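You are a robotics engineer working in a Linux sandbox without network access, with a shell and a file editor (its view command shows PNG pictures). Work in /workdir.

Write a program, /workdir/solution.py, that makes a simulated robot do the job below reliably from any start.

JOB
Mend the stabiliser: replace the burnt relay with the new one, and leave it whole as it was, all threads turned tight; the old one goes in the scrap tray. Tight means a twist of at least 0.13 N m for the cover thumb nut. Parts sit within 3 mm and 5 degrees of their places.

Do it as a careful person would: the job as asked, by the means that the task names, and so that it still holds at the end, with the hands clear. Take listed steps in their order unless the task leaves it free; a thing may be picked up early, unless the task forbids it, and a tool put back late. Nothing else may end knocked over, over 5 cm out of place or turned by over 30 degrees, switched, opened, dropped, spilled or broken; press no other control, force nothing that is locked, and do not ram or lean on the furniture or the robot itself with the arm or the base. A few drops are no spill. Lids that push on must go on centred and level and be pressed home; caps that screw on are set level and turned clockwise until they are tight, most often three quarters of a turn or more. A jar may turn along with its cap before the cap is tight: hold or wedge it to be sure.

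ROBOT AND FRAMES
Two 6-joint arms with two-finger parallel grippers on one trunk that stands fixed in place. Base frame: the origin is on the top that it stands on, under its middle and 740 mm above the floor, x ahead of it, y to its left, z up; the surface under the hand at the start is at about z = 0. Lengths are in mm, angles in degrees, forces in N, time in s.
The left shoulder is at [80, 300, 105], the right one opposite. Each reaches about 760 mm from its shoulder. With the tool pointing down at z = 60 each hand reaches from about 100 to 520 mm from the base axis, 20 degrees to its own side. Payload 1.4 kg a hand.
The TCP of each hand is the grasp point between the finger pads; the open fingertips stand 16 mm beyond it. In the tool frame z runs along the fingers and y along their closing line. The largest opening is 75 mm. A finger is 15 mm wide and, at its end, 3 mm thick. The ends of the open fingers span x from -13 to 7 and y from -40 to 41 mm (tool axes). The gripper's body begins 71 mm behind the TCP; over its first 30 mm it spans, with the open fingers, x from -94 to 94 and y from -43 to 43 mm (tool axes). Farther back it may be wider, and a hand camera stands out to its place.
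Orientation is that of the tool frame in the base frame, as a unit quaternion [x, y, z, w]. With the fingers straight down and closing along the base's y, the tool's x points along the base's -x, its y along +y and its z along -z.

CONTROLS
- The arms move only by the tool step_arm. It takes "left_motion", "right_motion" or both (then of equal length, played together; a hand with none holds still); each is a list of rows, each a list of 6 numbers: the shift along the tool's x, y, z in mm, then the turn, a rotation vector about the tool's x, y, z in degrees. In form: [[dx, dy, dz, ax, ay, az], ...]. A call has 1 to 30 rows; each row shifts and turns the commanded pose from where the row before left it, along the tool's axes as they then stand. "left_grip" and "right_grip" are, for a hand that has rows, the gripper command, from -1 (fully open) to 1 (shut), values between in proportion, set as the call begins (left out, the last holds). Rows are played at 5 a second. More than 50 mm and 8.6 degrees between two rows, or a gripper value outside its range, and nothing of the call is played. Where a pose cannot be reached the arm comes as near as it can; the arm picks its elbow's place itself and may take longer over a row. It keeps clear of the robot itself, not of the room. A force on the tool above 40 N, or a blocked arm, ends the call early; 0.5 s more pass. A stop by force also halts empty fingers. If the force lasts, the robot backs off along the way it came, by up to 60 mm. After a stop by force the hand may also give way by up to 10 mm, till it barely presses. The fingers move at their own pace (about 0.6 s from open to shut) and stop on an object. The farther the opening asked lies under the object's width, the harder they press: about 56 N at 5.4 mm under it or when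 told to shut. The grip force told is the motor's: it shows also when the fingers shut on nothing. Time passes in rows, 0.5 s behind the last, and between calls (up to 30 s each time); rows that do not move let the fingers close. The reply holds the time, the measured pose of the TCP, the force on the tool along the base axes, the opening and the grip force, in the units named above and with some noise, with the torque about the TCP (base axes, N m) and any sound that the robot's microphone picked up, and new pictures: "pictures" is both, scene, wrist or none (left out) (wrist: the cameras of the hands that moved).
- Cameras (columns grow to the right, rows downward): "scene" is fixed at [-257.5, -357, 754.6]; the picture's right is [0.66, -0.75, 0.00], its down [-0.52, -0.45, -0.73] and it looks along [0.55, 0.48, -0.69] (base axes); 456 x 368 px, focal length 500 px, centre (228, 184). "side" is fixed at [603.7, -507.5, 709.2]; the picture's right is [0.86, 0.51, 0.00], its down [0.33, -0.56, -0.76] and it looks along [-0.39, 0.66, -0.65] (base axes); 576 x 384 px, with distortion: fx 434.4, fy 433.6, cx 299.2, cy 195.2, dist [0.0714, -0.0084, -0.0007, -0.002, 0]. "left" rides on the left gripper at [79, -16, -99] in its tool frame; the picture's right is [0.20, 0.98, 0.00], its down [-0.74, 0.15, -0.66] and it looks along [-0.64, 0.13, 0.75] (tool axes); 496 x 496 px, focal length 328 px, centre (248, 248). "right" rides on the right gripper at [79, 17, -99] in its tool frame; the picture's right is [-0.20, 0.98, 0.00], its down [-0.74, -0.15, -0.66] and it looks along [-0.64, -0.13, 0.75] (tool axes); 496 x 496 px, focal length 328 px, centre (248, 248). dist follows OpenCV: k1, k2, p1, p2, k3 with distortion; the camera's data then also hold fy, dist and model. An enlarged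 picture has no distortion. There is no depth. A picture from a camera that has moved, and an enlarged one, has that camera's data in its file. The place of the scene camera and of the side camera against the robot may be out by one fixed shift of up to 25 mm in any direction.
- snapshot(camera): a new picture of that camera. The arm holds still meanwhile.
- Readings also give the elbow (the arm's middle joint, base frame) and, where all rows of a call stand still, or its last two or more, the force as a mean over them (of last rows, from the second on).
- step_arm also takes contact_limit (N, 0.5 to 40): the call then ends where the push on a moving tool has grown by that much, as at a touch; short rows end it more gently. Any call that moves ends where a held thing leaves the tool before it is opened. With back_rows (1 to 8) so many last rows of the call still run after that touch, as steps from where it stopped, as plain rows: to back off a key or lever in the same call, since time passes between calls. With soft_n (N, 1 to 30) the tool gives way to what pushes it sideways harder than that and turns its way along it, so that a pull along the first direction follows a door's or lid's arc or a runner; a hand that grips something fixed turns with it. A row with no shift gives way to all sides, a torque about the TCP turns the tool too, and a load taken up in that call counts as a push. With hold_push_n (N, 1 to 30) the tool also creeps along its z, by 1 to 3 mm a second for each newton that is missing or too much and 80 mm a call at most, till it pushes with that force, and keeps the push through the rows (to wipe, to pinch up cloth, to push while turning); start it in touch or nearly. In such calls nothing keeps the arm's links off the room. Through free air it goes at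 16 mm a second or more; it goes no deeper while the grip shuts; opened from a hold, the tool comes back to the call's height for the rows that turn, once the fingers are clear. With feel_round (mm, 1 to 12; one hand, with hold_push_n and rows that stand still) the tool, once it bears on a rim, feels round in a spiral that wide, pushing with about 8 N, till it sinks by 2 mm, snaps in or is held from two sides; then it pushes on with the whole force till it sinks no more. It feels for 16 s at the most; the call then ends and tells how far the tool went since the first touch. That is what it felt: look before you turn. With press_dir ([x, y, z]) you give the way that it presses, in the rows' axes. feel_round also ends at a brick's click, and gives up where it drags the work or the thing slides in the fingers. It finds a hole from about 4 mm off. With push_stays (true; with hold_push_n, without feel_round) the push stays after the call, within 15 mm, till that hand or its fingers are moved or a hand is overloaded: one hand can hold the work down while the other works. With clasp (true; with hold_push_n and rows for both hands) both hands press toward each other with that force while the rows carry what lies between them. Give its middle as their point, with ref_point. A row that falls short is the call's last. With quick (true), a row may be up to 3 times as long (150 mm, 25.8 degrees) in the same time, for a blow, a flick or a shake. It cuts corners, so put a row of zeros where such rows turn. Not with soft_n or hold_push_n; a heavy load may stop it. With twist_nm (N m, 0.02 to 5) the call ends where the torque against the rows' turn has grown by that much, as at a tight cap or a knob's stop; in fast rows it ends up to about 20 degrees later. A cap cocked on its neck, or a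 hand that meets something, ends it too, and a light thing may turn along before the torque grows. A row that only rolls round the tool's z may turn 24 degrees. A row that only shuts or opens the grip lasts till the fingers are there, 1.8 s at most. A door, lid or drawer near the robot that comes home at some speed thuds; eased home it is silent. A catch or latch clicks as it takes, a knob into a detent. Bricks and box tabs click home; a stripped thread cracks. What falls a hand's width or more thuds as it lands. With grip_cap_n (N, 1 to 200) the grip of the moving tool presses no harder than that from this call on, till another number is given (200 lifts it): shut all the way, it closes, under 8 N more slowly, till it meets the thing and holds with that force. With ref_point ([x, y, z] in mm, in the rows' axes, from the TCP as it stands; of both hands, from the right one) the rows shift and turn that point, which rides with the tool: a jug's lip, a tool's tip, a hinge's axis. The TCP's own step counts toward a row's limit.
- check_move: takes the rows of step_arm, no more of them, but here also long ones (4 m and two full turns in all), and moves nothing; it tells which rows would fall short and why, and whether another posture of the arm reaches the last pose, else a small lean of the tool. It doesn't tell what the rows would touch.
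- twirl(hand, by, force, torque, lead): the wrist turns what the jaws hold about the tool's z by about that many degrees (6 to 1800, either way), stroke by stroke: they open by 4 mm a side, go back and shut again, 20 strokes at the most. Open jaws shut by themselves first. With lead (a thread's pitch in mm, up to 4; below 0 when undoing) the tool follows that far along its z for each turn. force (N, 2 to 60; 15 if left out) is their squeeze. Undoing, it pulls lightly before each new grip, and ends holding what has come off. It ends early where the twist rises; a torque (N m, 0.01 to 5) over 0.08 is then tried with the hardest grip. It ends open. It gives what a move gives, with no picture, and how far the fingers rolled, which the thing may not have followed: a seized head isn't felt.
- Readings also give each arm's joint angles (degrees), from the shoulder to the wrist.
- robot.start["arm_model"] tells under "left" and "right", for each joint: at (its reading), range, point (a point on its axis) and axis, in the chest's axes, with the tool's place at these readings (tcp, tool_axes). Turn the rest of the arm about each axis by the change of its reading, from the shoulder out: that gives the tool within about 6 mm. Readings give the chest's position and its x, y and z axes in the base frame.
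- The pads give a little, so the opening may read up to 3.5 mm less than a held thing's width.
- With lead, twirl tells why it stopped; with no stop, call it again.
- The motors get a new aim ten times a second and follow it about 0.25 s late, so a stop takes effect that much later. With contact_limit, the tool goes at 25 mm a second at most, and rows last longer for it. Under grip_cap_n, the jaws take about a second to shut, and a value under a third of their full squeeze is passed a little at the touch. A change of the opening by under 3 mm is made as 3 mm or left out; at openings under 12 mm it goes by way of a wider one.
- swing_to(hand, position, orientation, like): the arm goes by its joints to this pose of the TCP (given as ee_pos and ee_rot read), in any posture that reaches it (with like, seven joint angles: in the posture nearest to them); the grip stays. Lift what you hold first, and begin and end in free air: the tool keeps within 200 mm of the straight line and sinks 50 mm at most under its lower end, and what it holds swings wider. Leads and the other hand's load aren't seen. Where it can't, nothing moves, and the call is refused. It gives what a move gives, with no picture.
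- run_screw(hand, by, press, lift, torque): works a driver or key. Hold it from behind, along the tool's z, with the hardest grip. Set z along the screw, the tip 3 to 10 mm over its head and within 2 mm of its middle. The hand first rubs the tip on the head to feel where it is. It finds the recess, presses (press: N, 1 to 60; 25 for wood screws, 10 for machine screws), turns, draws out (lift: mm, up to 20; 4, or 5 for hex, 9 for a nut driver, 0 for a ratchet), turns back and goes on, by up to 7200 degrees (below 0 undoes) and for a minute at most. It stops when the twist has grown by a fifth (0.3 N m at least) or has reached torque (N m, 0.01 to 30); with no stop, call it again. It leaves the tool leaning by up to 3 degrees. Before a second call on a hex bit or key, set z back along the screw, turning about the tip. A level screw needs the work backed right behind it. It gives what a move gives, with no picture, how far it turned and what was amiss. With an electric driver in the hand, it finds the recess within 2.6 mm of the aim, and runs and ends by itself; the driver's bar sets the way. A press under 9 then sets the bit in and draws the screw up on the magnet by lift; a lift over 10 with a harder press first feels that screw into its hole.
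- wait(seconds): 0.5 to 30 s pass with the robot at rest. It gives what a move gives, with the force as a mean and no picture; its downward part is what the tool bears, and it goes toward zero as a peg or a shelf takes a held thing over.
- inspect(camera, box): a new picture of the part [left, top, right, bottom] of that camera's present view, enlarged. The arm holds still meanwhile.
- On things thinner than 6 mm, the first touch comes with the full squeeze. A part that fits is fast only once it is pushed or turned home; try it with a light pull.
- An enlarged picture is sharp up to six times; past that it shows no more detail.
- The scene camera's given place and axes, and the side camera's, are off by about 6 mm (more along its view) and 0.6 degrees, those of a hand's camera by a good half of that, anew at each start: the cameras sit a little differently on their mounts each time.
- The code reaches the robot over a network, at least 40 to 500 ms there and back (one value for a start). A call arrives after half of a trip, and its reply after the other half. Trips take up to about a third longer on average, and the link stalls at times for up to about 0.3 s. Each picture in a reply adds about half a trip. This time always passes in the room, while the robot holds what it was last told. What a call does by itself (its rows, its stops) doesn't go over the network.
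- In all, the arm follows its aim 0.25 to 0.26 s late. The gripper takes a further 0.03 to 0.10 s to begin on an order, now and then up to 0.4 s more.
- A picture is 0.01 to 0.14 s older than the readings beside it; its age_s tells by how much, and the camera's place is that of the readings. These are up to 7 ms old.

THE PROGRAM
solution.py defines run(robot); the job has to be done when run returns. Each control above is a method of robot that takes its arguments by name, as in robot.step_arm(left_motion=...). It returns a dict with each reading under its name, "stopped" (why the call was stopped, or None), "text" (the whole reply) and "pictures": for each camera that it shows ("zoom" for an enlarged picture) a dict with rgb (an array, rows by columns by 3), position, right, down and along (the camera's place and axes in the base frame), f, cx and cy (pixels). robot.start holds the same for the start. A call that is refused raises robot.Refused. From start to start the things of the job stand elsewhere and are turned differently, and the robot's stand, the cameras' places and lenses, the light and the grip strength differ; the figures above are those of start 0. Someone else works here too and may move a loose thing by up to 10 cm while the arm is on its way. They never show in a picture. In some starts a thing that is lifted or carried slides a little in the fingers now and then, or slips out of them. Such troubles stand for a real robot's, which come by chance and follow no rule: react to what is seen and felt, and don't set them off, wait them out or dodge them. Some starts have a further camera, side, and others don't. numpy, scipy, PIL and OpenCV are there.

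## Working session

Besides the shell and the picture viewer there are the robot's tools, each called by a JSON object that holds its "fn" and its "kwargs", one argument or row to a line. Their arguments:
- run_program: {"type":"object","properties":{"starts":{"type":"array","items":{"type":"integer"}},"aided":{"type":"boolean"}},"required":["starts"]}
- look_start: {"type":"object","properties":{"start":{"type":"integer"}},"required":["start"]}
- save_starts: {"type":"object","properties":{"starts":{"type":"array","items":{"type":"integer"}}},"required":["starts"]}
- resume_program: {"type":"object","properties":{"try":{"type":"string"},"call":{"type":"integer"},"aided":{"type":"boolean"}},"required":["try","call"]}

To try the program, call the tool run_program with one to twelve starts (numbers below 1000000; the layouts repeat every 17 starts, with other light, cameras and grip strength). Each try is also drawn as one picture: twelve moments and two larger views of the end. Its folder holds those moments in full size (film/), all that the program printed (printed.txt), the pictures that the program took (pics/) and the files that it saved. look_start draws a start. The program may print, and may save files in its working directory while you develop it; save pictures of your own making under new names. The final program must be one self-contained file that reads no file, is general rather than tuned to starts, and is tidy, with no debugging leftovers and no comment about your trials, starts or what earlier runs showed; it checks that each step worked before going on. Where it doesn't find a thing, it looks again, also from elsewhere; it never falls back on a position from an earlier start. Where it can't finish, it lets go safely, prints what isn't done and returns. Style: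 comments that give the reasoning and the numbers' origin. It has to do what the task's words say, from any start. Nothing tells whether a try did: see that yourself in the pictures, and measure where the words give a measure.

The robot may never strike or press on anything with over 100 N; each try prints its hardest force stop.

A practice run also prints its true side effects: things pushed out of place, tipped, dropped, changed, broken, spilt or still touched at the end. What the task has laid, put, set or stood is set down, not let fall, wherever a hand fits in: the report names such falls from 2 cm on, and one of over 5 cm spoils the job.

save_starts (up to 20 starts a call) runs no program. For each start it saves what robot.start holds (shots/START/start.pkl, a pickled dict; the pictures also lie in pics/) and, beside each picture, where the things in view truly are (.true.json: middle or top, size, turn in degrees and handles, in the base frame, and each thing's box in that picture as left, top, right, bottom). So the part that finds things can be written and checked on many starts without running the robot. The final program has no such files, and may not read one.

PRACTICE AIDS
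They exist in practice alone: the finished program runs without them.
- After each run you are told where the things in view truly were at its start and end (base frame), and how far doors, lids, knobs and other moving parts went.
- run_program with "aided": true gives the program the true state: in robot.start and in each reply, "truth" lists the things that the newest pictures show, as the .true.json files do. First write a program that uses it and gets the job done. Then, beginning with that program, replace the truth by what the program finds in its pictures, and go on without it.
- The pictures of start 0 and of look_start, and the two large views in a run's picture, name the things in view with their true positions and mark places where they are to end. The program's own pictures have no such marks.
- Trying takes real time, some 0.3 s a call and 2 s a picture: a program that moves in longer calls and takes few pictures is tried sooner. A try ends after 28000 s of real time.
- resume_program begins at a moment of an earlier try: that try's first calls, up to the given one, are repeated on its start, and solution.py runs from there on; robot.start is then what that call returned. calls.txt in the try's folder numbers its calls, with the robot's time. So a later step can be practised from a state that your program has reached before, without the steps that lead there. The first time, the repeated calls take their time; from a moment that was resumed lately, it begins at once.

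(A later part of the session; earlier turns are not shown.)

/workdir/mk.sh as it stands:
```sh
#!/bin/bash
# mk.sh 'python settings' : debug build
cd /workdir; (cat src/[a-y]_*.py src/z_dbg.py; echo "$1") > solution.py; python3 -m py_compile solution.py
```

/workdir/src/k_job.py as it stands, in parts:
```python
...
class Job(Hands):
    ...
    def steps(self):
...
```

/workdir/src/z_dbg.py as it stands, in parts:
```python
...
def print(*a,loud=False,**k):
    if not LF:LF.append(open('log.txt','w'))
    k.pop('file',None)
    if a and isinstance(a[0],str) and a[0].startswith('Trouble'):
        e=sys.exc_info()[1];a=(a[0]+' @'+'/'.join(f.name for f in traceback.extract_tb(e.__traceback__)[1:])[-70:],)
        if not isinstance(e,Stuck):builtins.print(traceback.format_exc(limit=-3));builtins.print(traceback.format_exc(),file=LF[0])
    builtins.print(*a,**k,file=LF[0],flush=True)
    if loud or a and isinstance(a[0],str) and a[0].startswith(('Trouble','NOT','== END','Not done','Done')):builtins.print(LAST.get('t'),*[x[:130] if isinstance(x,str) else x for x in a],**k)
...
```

```bash
cd /workdir && awk '$2>784 && $2<790' runs/045_start90/steps.txt | cut -c1-90;  awk '$2>1100 && $2<1106' runs/045_start101/steps.txt | cut -c1-90; grep '^== 1[01]' runs/045_start{90,101}/log.txt
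./mk.sh '
TRIES=6
_run=run
def run(robot):
    global RESUME,STOP
    t=robot.start["t"];RESUME=("045_start90",10) if t<800 else ("045_start99",10) if t<1000 else ("045_start101",11);STOP=RESUME[1]+1
    _run(robot)
_so=Job.screw_on
def so(s,n):
    if not DR.get("x"): DR["x"]=1; s.room.put(n,shift(z=20)@s.home(n)); raise Lost(n,"test")
    _so(s,n)
Job.screw_on=so
'
```

```text
547 785.0 screw_on/insert/move l n2 p[212.7, 78.0, 169.1] f[1.4, -0.1, 1.3] o45.6 q[49  6 
548 786.5 screw_on/insert/move l n3 p[212.7, 77.9, 168.9] f[1.6, -0.5, 1.7] o0.0 q[49  6  
549 787.7 recover/retreat/rest r n3 p[242.5, -357.2, 228.2] f[0.8, 0.5, 1.5] o74.7 q[-20 -
550 789.1 recover/retreat/lift/move l n4 p[212.0, 77.3, 202.5] f[-0.9, 3.3, -4.0] o0.0 q[4
740 1101.0 screw_on/insert/move r n2 p[289.2, -169.9, 161.2] f[0.8, 2.5, 1.4] o46.4 q[ 33 
741 1102.5 screw_on/insert/move r n3 p[289.0, -169.8, 161.3] f[0.1, 0.9, -0.7] o0.0 q[ 33 
742 1103.8 recover/retreat/rest l n3 p[237.9, 363.3, 229.5] f[0.6, 0.1, 0.2] o74.8 q[-18 -
743 1105.2 recover/retreat/lift/move r n4 p[289.9, -169.9, 195.9] f[-1.2, 0.0, -1.9] o0.0 
runs/045_start90/log.txt:== 10 tighten the first nut call 520 t 753.2 real 874
runs/045_start101/log.txt:== 10 tighten the first nut call 610 t 906.3 real 988
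runs/045_start101/log.txt:== 11 tighten the second nut call 714 t 1071.8 real 1132
```

{"fn": "resume_program", "kwargs": {
  "try": "045_start99",
  "call": 597,
  "aided": true
}}

```text
start 99: the program ran to its end; ended at 1151 s after 137 calls; force stops 0; side effects: none; picture: runs/047_start99/film.png
truly, at the start (base frame, mm): stabiliser cover middle [253.0, 10.0, 99.0], turned -90.0 degrees; new relay middle [321.0, 210.0, 18.0], turned 156.0 degrees; cover thumb nut middle [289.0, -62.0, 129.0], turned -90.0 degrees; cover thumb nut middle [217.0, 82.0, 129.0], turned -90.0 degrees; scrap top [238.0, -220.0, 4.0], turned -90.0 degrees; scrap tray middle [238.0, -220.0, 13.0], turned -90.0 degrees; relay holder middle [223.0, 210.0, 10.0], turned -90.0 degrees; leaflet middle [474.0, -10.0, 133.0], turned -90.0 degrees; voltage stabiliser middle [253.0, 10.0, 67.0], turned -90.0 degrees
truly, at the end (base frame, mm): stabiliser cover middle [253.0, 10.0, 99.0], turned -90.0 degrees; cover thumb nut middle [217.0, 82.0, 128.0], turned -26.0 degrees; burnt relay middle [239.0, -225.0, 22.0], turned -165.0 degrees; scrap top [238.0, -220.0, 4.0], turned -90.0 degrees; voltage stabiliser middle [253.0, 10.0, 67.0], turned -90.0 degrees; relay holder middle [221.0, 207.0, 10.0], turned -90.0 degrees; scrap tray middle [238.0, -220.0, 13.0], turned -90.0 degrees; leaflet middle [474.0, -10.0, 133.0], turned -90.0 degrees
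912.1 Trouble: the first nut test. @<lambda>/so
1150.5 == END call 689 t 1150.5 real 233
```

```bash
cd /workdir && grep -v 'stroke\|lower' runs/047_start99/log.txt | cut -c1-150
```

```text
== 10 tighten the first nut call 552 t 912.1 real 0
Trouble: the first nut test. @<lambda>/so
   [14] identify scene first nut [208.  88. 122.] 0.94 69 [204.3  82.6 133.2] 90
  found first nut 924.9 [204.3  82.6 133.2] -169 truth 
   [15] recover/find_again/study first nut 0.97 64 [-0.2 -1.2  0.3  0.1  0.1  0. ]
   [30] identify left first nut [204.3  82.6 122. ] 1.0 64 [203.7  83.8 133.2] 90
   [31] recover/find_again/study/confirm first nut 0.96 43 [-0.2  0.2 -0.1  0.2 -0.   0. ]
  move first nut right b40 [-8.7  0.  18.8] [300. 200.   0.]
   [32] so/screw_on/fetch/pick/confirm first nut 0.97 64 [-0.4  0.9 -0.4 -0.3 -0.   0. ]
   [33] so/screw_on/fetch/pick/confirm first nut 0.97 66 [-0.3 -0.   0.1  0.   0.  -0. ]
   [34] ew_on/fetch/leave/set_down/carry_over/check_hold first nut 0.96 39 [-0.3 -0.  -0.8 -0.   0.4 -0. ]
   [35] ew_on/fetch/leave/set_down/carry_over/check_hold first nut 0.93 39 [-0.1 -0.  -0.8 -0.   0.6 -0. ]
  set down [300. 200.   0.] 0
   [36] so/screw_on/fetch/leave/confirm first nut 0.97 69 [ 1.4 -0.3  0.1 -0.   0.  -0.2]
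  move first nut left b0 [-0.  0. 19.] None
   [37] so/screw_on/fetch/pick/confirm first nut 1.0 81 [-0.6  1.3 -0.3 -0.   0.2  0. ]
   [38] so/screw_on/fetch/pick/confirm first nut 0.99 78 [1.1 0.9 0.6 0.  0.1 0. ]
   [39] so/screw_on/insert/carry_over/check_hold first nut 1.0 48 [ 0.   0.1 -0.   0.   0.8 -0. ]
   [40] so/screw_on/insert/carry_over/check_hold first nut 1.0 48 [-0.3  0.   0.2  0.   1.7 -0. ]
   [41] so/screw_on/insert/confirm cover 0.89 123 [-0.6  0.8 -0.2  0.   0.1  0.1]
   [42] so/screw_on/insert/check_hold first nut 1.0 48 [-0.1  0.   0.1  0.   0.5 -0. ]
   [43] so/screw_on/insert/check_hold first nut 1.0 48 [-0.3 -0.   0.2  0.   0.9 -0. ]
   [44] so/screw_on/insert/confirm cover 0.9 110 [ 1.1 -0.1  0.4 -0.1 -0.1  0.2]
  tight True 0.07 0.35 19.4 10
   [45] so/screw_on/confirm cover 0.84 136 [-1.2  0.1 -0.2 -0.   0.1 -0.3]
   [46] so/screw_on first nut 0.99 80 [ 0.4  0.2  0.5 -0.2  0.7  0. ]
== END call 689 t 1150.5 real 233
```

{"fn": "resume_program", "kwargs": {
  "try": "045_start90",
  "call": 548,
  "aided": true
}}

```text
start 90: the program ran to its end; ended at 984 s after 124 calls; force stops 0; side effects: none; picture: runs/048_start90/film.png
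truly, at the start (base frame, mm): stabiliser cover middle [253.0, 10.0, 99.0], turned -90.0 degrees; new relay middle [327.0, 178.0, 18.0], turned 161.0 degrees; cover thumb nut middle [289.0, -62.0, 129.0], turned -90.0 degrees; cover thumb nut middle [217.0, 82.0, 129.0], turned -90.0 degrees; scrap top [238.0, -220.0, 4.0], turned -90.0 degrees; scrap tray middle [238.0, -220.0, 13.0], turned -90.0 degrees; relay holder middle [223.0, 210.0, 10.0], turned -90.0 degrees; leaflet middle [558.0, 61.0, 133.0], turned -77.0 degrees; voltage stabiliser middle [253.0, 10.0, 67.0], turned -90.0 degrees
truly, at the end (base frame, mm): stabiliser cover middle [252.0, 11.0, 99.0], turned -90.0 degrees; new relay middle [241.0, -36.0, 81.0], turned -89.0 degrees; cover thumb nut middle [400.0, -201.0, 7.0], turned -58.0 degrees; cover thumb nut middle [217.0, 82.0, 128.0], turned 32.0 degrees; burnt relay middle [239.0, -217.0, 22.0], turned -89.0 degrees; scrap top [238.0, -220.0, 4.0], turned -90.0 degrees; voltage stabiliser middle [253.0, 10.0, 67.0], turned -90.0 degrees; relay holder middle [222.0, 207.0, 10.0], turned -90.0 degrees; scrap tray middle [238.0, -220.0, 13.0], turned -90.0 degrees; leaflet middle [558.0, 61.0, 133.0], turned -77.0 degrees
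786.5 Trouble: the first nut test. @<lambda>/so
983.4 == END call 644 t 983.4 real 225
```

{"fn": "resume_program", "kwargs": {
  "try": "045_start101",
  "call": 741,
  "aided": true
}}

```text
start 101: the program ran to its end; ended at 1338 s after 161 calls; force stops 1, the hardest at 46 N; side effects: wj stabiliser was pushed out of place; wj relay block was pushed out of place; picture: runs/049_start101/film.png
truly, at the start (base frame, mm): stabiliser cover middle [253.0, -90.0, 99.0], turned -90.0 degrees; new relay middle [94.0, 168.0, 18.0], turned 178.0 degrees; cover thumb nut middle [289.0, -162.0, 129.0], turned -90.0 degrees; cover thumb nut middle [217.0, -18.0, 129.0], turned -90.0 degrees; scrap top [238.0, -320.0, 4.0], turned -90.0 degrees; leaflet middle [470.0, -42.0, 133.0], turned -89.0 degrees; voltage stabiliser middle [253.0, -90.0, 67.0], turned -90.0 degrees; scrap tray middle [238.0, -320.0, 13.0], turned -90.0 degrees; relay holder middle [107.0, 120.0, 10.0], turned -87.0 degrees
truly, at the end (base frame, mm): stabiliser cover middle [246.0, 172.0, 99.0], turned -140.0 degrees; cover thumb nut middle [223.0, 136.0, 132.0], turned 28.0 degrees; cover thumb nut middle [279.0, 247.0, 129.0], turned -29.0 degrees; burnt relay middle [238.0, -318.0, 22.0], turned -123.0 degrees; scrap top [238.0, -320.0, 4.0], turned -90.0 degrees; scrap tray middle [238.0, -320.0, 13.0], turned -90.0 degrees; voltage stabiliser middle [246.0, 173.0, 67.0], turned -140.0 degrees; relay holder middle [82.0, 151.0, 10.0], turned -54.0 degrees; leaflet middle [470.0, -42.0, 133.0], turned -89.0 degrees
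1102.5 Trouble: the second nut test. @<lambda>/so
1150.0 Trouble: the second nut slipped out of the fingers. @<lambda>/so/screw_on/insert/carry_over/go/follow/trace/play/play
1205.9 Trouble: the second nut was in the fingers' way. @<lambda>/so/screw_on/fetch/pick
1250.9 Trouble: the second nut isn't between the jaws, which read 0 mm. @<lambda>/so/screw_on/fetch/pick
1311.2 Trouble: something is in the way of the second nut. @<lambda>/so/screw_on/fetch/leave/w/set_down
1325.9 Trouble: the second nut doesn't show in its place. @<lambda>/so/screw_on/fetch/pick/confirm
1325.9 NOT DONE tighten the second nut
```

```bash
cd /workdir; cut -c1-160 runs/049_start101/log.txt | head -50; awk '$2>1120 && $2<1160' runs/049_start101/steps.txt | sed 's/\(left\|right\) joints allow[^]]*]//g' | cut -c1-230
```

```text
== 11 tighten the second nut call 714 t 1102.5 real 0
Trouble: the second nut test. @<lambda>/so
   [173] identify scene second nut [ 280. -160.  122.] 0.77 78 [ 279.3 -159.7  129.1] 5
  found second nut 1109.7 [ 279.3 -159.7  129.1] -1 truth 
   [174] recover/find_again/study second nut 0.64 80 [ 0.5  2.1  0.3  0.   0.  -0.5]
   [348] identify right second nut [ 279.3 -159.7  122. ] 0.75 80 [ 278.6 -156.7  131.3] 30
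   [349] recover/find_again/study/confirm second nut 0.71 80 [-0.  -0.   0.3  0.4 -1.7 -3. ]
  move second nut right b0 [-0.  0. 19.] None
   [350] so/screw_on/fetch/pick/confirm second nut 0.45 77 [ 1.2 -0.3  0.8 -0.  -0.  -0. ]
   lower so/screw_on/fetch/pick (1.5, 6) [ 0.   0.2 -0. ] [-0.8 -0.1 -0.1] [ 1.8 -1.4  2.4]
   [351] so/screw_on/fetch/pick/confirm second nut 0.53 78 [-0.7 -1.3 -0.7 -0.1  0.1 -0.1]
Trouble: the second nut slipped out of the fingers. @<lambda>/so/screw_on/insert/carry_over/go/follow/trace/play/play
   ! 1152.7  thud recover/retreat/rest
   [525] identify scene second nut [ 272. -164.  122.] 0.73 57 [ 266.5 -156.3  133.2] 90
  found second nut 1158.1 [ 266.5 -156.3  133.2] -172 truth 
   [526] recover/find_again/study second nut 0.88 75 [-0.3  1.   0.5  0.5  0.1 -0. ]
   [700] identify right second nut [ 266.5 -156.3  122. ] 0.84 75 [ 266.1 -157.3  133.2] 90
   [701] recover/find_again/study/confirm second nut 0.89 75 [-0.4  1.1  0.6  0.7  0.1 -0. ]
  move second nut right b45 [ 7.4  0.  15.9] [ 399.2 -401.4    1.9]
   [702] so/screw_on/fetch/pick/confirm second nut 0.72 82 [ 0.2  0.4 -1.3  1.  -0.   0. ]
   lower so/screw_on/fetch/pick (1.5, 6) [ 2.3 -2.8 -0.3] [ 1.3 -0.7 13.9] [ 3.4 -1.6  6.7]
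Trouble: the second nut was in the fingers' way. @<lambda>/so/screw_on/fetch/pick
   bear r/retreat/ease/_lean r [ 260.1 -156.7  157.3] [ 2.7 -1.   0.6] [ 0.3 -0.4 -0.8] 37.5 [-0.2]
   [876] identify scene second nut [ 272. -164.  122.] 0.61 58 [ 267.  -156.7  133.2] 90
  found second nut 1215.2 [ 267.  -156.7  133.2] -173 truth 
   [877] recover/find_again/study second nut 0.89 77 [-0.4  0.4  1.   0.1  0.1 -0. ]
   [922] identify right second nut [ 267.  -156.7  122. ] 0.86 77 [ 265.9 -157.3  133.2] 90
   [923] recover/find_again/study/confirm second nut 0.85 77 [-0.3  0.4  1.   0.3  0.1 -0. ]
  move second nut right b50 [13.4  0.  15.8] [ 399.2 -401.4    1.9]
   [924] so/screw_on/fetch/pick/confirm second nut 0.75 81 [-0.2  0.2 -0.8  0.2  0.1 -0. ]
   lower so/screw_on/fetch/pick (1.5, 6) [-0.2  0.1  0.1] [2.8 0.2 2.4] [ 0.9  1.8 -2. ]
   [925] so/screw_on/fetch/pick/confirm second nut 0.65 80 [-0.2 -1.5 -0.9 -0.1  0.   0. ]
Trouble: the second nut isn't between the jaws, which read 0 mm. @<lambda>/so/screw_on/fetch/pick
   [1099] identify scene second nut [ 272. -160.  122.] 0.4 55 [ 269.5 -150.1  133.2] 90
   [1114] identify scene second nut [224. -44. 122.] 0.87 59 [222.3 -33.9 128.4] 0
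  found second nut 1257.0 [222.3 -33.9 128.4] -7 truth 
   [1115] recover/find_again/study second nut 0.89 78 [-0.8  1.   0.2 -0.1 -0.1  0.8]
   [1130] identify right second nut [222.3 -33.9 122. ] 0.88 74 [221.7 -32.8 128.4] 0
   [1131] recover/find_again/study/confirm second nut 0.9 78 [-0.7  1.1  0.1 -0.1 -0.   0.7]
  move second nut left b15 [-3.5  0.  21.5] [200. 100.   0.]
   [1132] so/screw_on/fetch/pick/confirm second nut 0.9 57 [ 2.4 -0.3 -0.3 -0.   0.1 -0.2]
   lower so/screw_on/fetch/pick (1.5, 6) [ 0.2 -0.   0.1] [-0.3  0.3 -0.9] [ 2.9 -5.7  1.9]
   [1133] so/screw_on/fetch/pick/confirm second nut 0.9 55 [0.1 1.3 0.2 0.  0.  0.1]
   [1134] ew_on/fetch/leave/set_down/carry_over/check_hold second nut 0.43 47 [ 0.3  0.   0.4  0.  -0.1  0. ]
   [1135] ew_on/fetch/leave/set_down/carry_over/check_hold second nut 0.48 49 [-3.5  0.1 -2.4  0.   3.6  0. ]
   [1136] ew_on/fetch/leave/set_down/carry_over/check_hold second nut 0.51 48 [-7.   0.1  0.3  0.   6.2  0. ]
   ! 1299.0 stopped in row 4 (left hand): the force on the tool passed its limit at 46 N (the readings are from after the stop); the  so/screw_on/fetch/leave/se
   lower /screw_on/fetch/leave/set_down (-5, 4, 3) [-3.2 -0.7 -1. ] [  2.6  -0.3 125.1] [-4.2 -8.1  0.1]
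Trouble: something is in the way of the second nut. @<lambda>/so/screw_on/fetch/leave/w/set_down
   ! 1315.7 stopped in row 5 (left hand): the held thing left the tool; the commanded pose is now the measured one  recover/retreat/park_both/park/go
727 1126.7 so/screw_on/fetch/pick/go/rest r n1 p[253.6, -199.1, 232.9] f[-0.5, -1.9, 0.3] o38.1 q[  5 -16   0  97  83  67  27] | 
728 1130.2 so/screw_on/fetch/pick/go r n14 p[285.9, -160.8, 182.1] f[0.3, 0.3, 2.5] o38.1 q[  4  -8   0 110  78  59  89] | 
730 1131.3 so/screw_on/fetch/pick/move r n1 p[282.3, -163.4, 170.7] f[2.2, -0.1, 1.3] o38.1 q[  3  -8   0 113  77  59  89] | 
731 1132.2 so/screw_on/fetch/pick/move r n1 p[281.6, -163.4, 154.4] f[2.8, -0.2, 2.1] o38.1 q[  3  -9   0 116  73  59  89] | 
732 1133.0 so/screw_on/fetch/pick/lower r n1 p[281.6, -165.4, 152.8] f[1.7, 0.0, 1.5] o38.1 q[  3  -9   0 117  72  59  89] | 
733 1133.8 so/screw_on/fetch/pick/lower r n1 p[281.9, -165.2, 150.2] f[2.0, 0.3, 1.3] o38.1 q[  3  -9   0 118  71  59  89] | 
734 1134.8 so/screw_on/fetch/pick/lower r n1 p[281.1, -164.6, 147.0] f[-1.2, -0.2, -0.5] o38.1 q[  3  -9   0 118  71  59  89] | 
735 1135.7 so/screw_on/fetch/pick/lower r n1 p[281.5, -164.6, 146.0] f[1.6, -0.5, 2.0] o38.1 q[  3  -9   0 119  70  59  89] | 
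736 1136.5 so/screw_on/fetch/pick/lower r n1 p[280.7, -164.5, 142.2] f[1.8, -1.4, 2.4] o38.1 q[  3  -9   0 120  70  59  89] | 
738 1138.4 so/screw_on/fetch/pick/rest r n3 p[284.4, -164.3, 141.9] f[2.1, -0.8, 0.9] o19.4 q[  3  -9   0 120  68  59  89] | 
739 1139.3 so/screw_on/fetch/lift/move r n1 p[283.8, -164.6, 142.4] f[-0.4, 2.2, -4.7] o19.4 q[  3  -9   0 119  69  59  89] | 
740 1140.3 so/screw_on/fetch/lift/move r n2 p[283.0, -166.0, 143.1] f[-0.4, 3.9, -12.1] o19.2 q[  4  -8   0 118  71  61  89] | 
741 1141.6 so/screw_on/fetch/lift/move r n3 p[267.4, -174.8, 147.0] f[-6.6, 3.9, -21.3] o19.2 q[  4  -8   0 116  78  64  89] | 
742 1143.3 so/screw_on/fetch/lift/move r n5 p[275.5, -174.0, 164.2] f[-5.5, 5.9, -25.3] o19.2 q[  3  -8   0 112  80  63  89] | 
743 1150.0 so/screw_on/insert/carry_over/go r n30 p[294.4, -160.0, 228.6] f[-2.8, 0.2, -1.6] o12.7 q[ 28   0   0  80  85  80 -18] | 
744 1151.2 recover/retreat/rest l n3 p[237.8, 363.4, 229.4] f[-0.4, -0.4, -1.0] o74.8 q[-18 -23   0  98  83  91  -1] | 
745 1152.7 recover/retreat/rest r n3 p[294.5, -160.1, 229.0] f[-1.6, -1.6, -2.3] o37.5 q[ 28   0   0  80  85  80 -18] |  / heard: thud
746 1154.1 recover/retreat/lift/move r n4 p[297.5, -157.0, 263.4] f[-1.2, -1.0, -4.1] o37.5 q[ 28  -2   0  74  86  80 -18] | 
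747 1156.2 recover/retreat/park_both/park/go r n7 p[283.3, -293.4, 246.7] f[2.5, 1.4, 3.2] o37.5 q[  0 -13   0  87  85  86  -6] | 
748 1158.1 recover/retreat/park_both/park/go r n6 p[242.8, -352.1, 228.2] f[2.2, -0.1, 3.2] o37.5 q[-17 -20   0  96  85  90   2] | 
```

View /workdir/runs/049_start101/film.png

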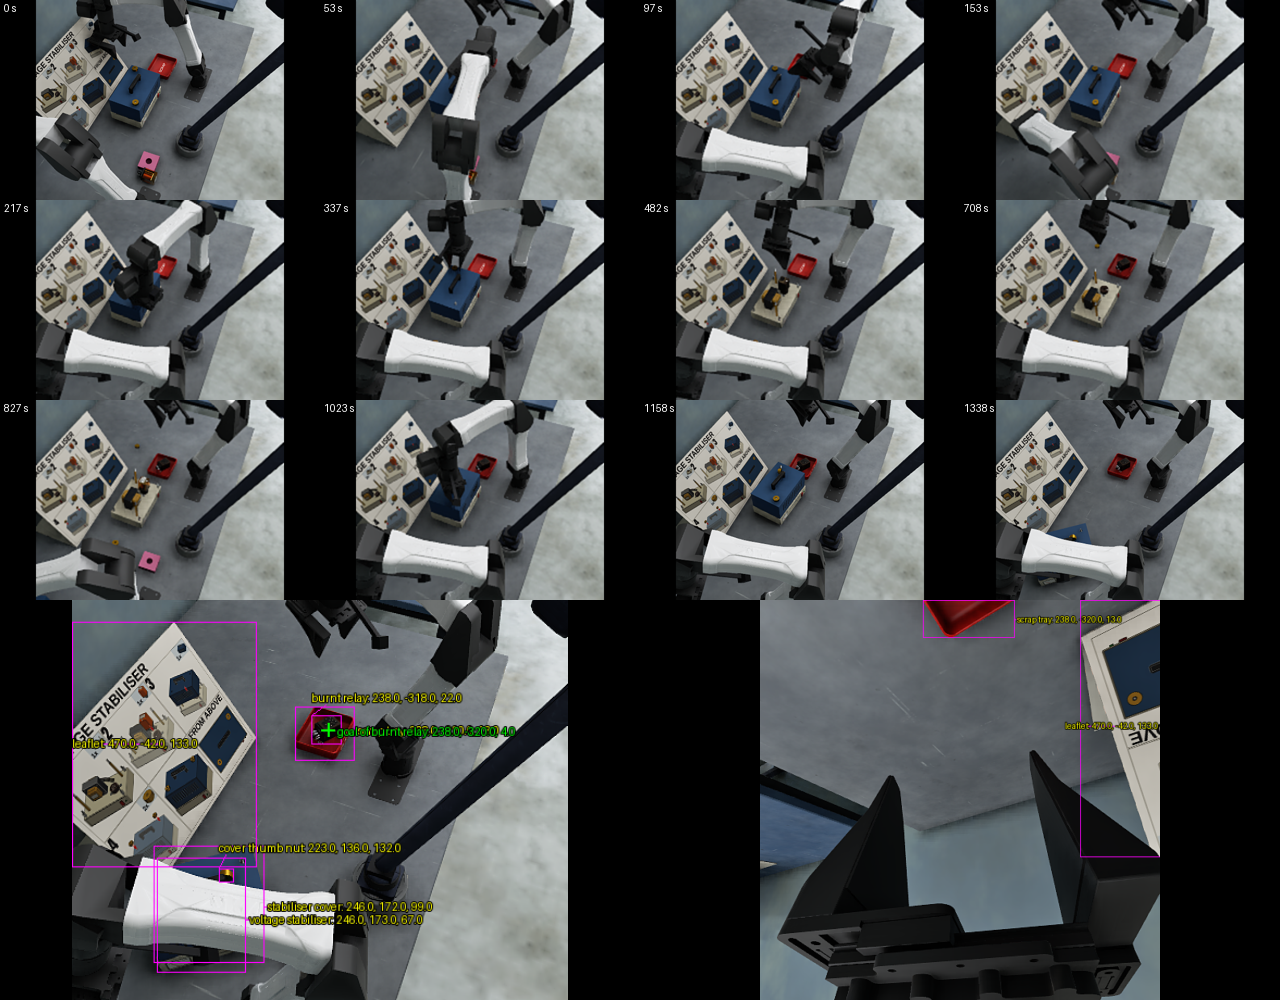

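```bash
cd /workdir && python3 - <<'E'
import glob,re,numpy as np,collections
D=collections.defaultdict(list)
for f in glob.glob('runs/04[0-9]_*/steps.txt')+glob.glob('runs/03[5-9]_*/steps.txt'):
    for l in open(f):
        w=l.split()
        m=re.search(r'f\[([^]]*)\] o([\d.]+)',l)
        if not m:continue
        o=float(m[2]);k='cover' if 11<o<16 else 'nut' if 17<o<22 else 'relay' if 32<o<36 else 'empty'
        F=eval(m[1]);st=w[2]
        kind='lift' if 'lift/move' in st else 'go' if st.endswith('/go') else None
        if kind:D[kind,k].append((F[2],np.hypot(F[0],F[1]),f[5:17],w[1],st[-40:]))
for k,v in sorted(D.items()):
    z=np.array([x[0] for x in v]);h=np.array([x[1] for x in v])
    print(k,len(v),'z',np.percentile(z,[0,.2,1,50,99,100]).round(1),'h',np.percentile(h,[50,99,99.8,100]).round(1))
    for x in sorted(v,key=lambda x:-np.hypot(x[0],x[1]))[:6]:
        if np.hypot(x[0],x[1])>12:print('     ',x[0],round(x[1],1),*x[2:])
E
grep -n "didn't get" -B3 -A3 runs/045_start101/log.txt | cut -c1-150;  awk '$2>795 && $2<815' runs/045_start101/steps.txt | sed 's/\(left\|right\) joints allow[^]]*]//g' | cut -c1-330
```

```text
('go', 'cover') 597 z [-12.3 -12.2 -11.8  -3.7   3.8   5.1] h [2.5 8.5 9.7 9.9]
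      -12.2 8.6 045_start93/ 420.4 f/put_aside/leave/set_down/carry_over/go
      -11.9 8.2 042_start87/ 959.9 put_cover_on/insert/carry_over/go
      -12.3 7.5 045_start93/ 418.6 f/put_aside/leave/set_down/carry_over/go
      -11.6 7.8 045_start96/ 854.8 put_cover_on/insert/carry_over/go
      -11.9 6.8 042_start88/ 412.7 f/put_aside/leave/set_down/carry_over/go
      -11.6 7.2 042_start85/ 398.8 f/put_aside/leave/set_down/carry_over/go
('go', 'empty') 8121 z [-8.2 -5.7 -4.9 -0.3  4.1  6.5] h [ 1.9  6.9  8.7 12.6]
      -4.8 12.6 042_start85/ 830.3 put_cover_on/fetch/pick/go
('go', 'nut') 634 z [-24.8 -18.3  -5.5  -0.4   3.9  21.5] h [ 2.2  8.   9.3 10.4]
      -24.8 4.5 049_start101 1313.9 recover/retreat/park_both/park/go
      21.5 10.4 049_start101 1297.4 ew_on/fetch/leave/set_down/carry_over/go
      -22.6 7.2 049_start101 1295.0 ew_on/fetch/leave/set_down/carry_over/go
('go', 'relay') 775 z [-6.  -5.8 -5.3  0.3  3.3  3.6] h [ 1.9  7.9 10.9 13.3]
      -3.8 13.3 041_start69/ 729.4 plug/fetch/leave/set_down/carry_over/go
      -4.3 12.0 041_start68/ 766.0 plug/fetch/leave/set_down/carry_over/go
('lift', 'cover') 693 z [-12.6 -12.4 -11.5  -6.8  -2.7  -1.6] h [ 3.4  8.8  9.4 10.2]
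      -11.9 8.7 042_start92/ 461.7 take_cover_off/fetch/lift/move
      -12.6 7.5 039_start50/ 524.2 take_cover_off/fetch/lift/move
      -12.0 8.4 045_start101 428.8 take_cover_off/fetch/lift/move
      -11.6 8.5 045_start91/ 459.1 take_cover_off/fetch/lift/move
      -12.5 6.9 039_start43/ 449.2 take_cover_off/fetch/lift/move
      -12.2 7.3 042_start80/ 394.9 take_cover_off/fetch/lift/move
('lift', 'empty') 678 z [-6.4 -5.7 -4.5 -2.4  2.5  6.1] h [ 1.6  8.7 10.8 11.6]
('lift', 'nut') 683 z [-29.4 -25.9 -12.1  -2.3   0.2   1.9] h [ 1.7  6.1 10.1 10.4]
      -29.4 1.5 049_start101 1292.1 so/screw_on/fetch/lift/move
      -26.3 8.9 049_start101 1290.6 so/screw_on/fetch/lift/move
      -25.3 8.1 049_start101 1143.3 so/screw_on/fetch/lift/move
      -21.3 7.7 049_start101 1141.6 so/screw_on/fetch/lift/move
      -16.9 1.0 045_start101 1215.2 screw_on/fetch/lift/move
      -12.2 9.9 045_start101 1212.3 screw_on/fetch/lift/move
('lift', 'relay') 586 z [-11.3  -5.9  -5.   -2.8   0.5   1.6] h [ 1.3  8.   9.4 10.5]
      -11.3 5.8 042_start83/ 631.4 plug/fetch/lift/move
161-   [257] put_cover_on/fetch/pick/confirm cover 0.95 81 [-0.  -0.2  0.1 -0.   0.1  0. ]
162-   lower put_cover_on/fetch/pick (1.5, 6) [ 0.1 -0.3  0.1] [-0.9 -0.6 -1.6] [-1.2  0.3  1. ]
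163-   [258] put_cover_on/fetch/pick/confirm cover 0.88 48 [-2.  -0.7  0.4 -0.1  0.1 -0.3]
164:Trouble: the left arm didn't get where it was sent. @put_cover_on/insert/carry_over/go
165-   [259] s/put_aside/leave/set_down/carry_over/check_hold cover 0.97 49 [ 0.7 -0.6  0.2 -0.  -0.2 -0. ]
166-   [260] s/put_aside/leave/set_down/carry_over/check_hold cover 0.97 49 [ 0.7 -0.6  0.2 -0.  -0.2 -0. ]
167-   lower hands/put_aside/leave/set_down (-5, 4, 3) [-0.4  0.8 -0.1] [1.6 1.2 0.3] [ 1.1 -0.1 -2. ]
522 796.7 put_cover_on/insert/carry_over/go l n7 p[427.9, 460.5, 244.1] f[0.4, -0.8, -6.6] o13.8 q[-30  16   0  61  76  65 -45] | 
523 798.7 put_cover_on/insert/carry_over/go l n7 p[325.7, 432.9, 369.1] f[2.0, 2.1, 2.3] o13.8 q[-37 -11   0  66  78  61 -50] | 
524 800.8 put_cover_on/insert/carry_over/go l n7 p[395.0, 318.7, 385.9] f[0.0, 1.1, -5.3] o13.8 q[ -9   1   0  50  82  67 -46] | 
525 802.9 put_cover_on/insert/carry_over/go l n7 p[414.0, 180.7, 393.8] f[-2.7, -0.6, -6.4] o13.8 q[ 13  14   0  31  86  68 -41] | 
526 805.3 put_cover_on/insert/carry_over/go l n7 p[364.5, 28.8, 382.0] f[-1.6, 1.7, -5.5] o13.8 q[ 37  22   0  22  87  70 -36] | 
527 807.0 put_cover_on/insert/carry_over/go l n7 p[298.4, -51.7, 383.0] f[-0.4, 1.0, -3.1] o13.8 q[ 51  26   0  18  85  70 -33] | left hand out of reach, approached as far as the arm can: row 5 (row 5: the arm can't take that pose from this posture; short by 17.0 mm and 2.0 degrees) / 
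528 809.2 put_cover_on/insert/carry_over/go l n8 p[260.8, -101.1, 277.7] f[2.5, -1.3, -1.2] o13.8 q[ 60  35   0  24  88  75 -26] | 
529 810.6 recover/retreat/rest r n3 p[244.8, -352.9, 226.5] f[-0.4, 0.2, -0.2] o60.2 q[-17 -20   0  96  84  89   2] | 
530 812.3 recover/retreat/park_both/park/go l n5 p[352.7, 52.2, 280.5] f[1.3, -1.1, -3.7] o13.8 q[ 37  17   0  50  83  78 -19] | 
531 814.0 recover/retreat/park_both/park/go l n5 p[342.5, 215.8, 277.4] f[4.3, -1.1, 0.9] o13.8 q[ 14  -1   0  70  84  82 -11] | 
```

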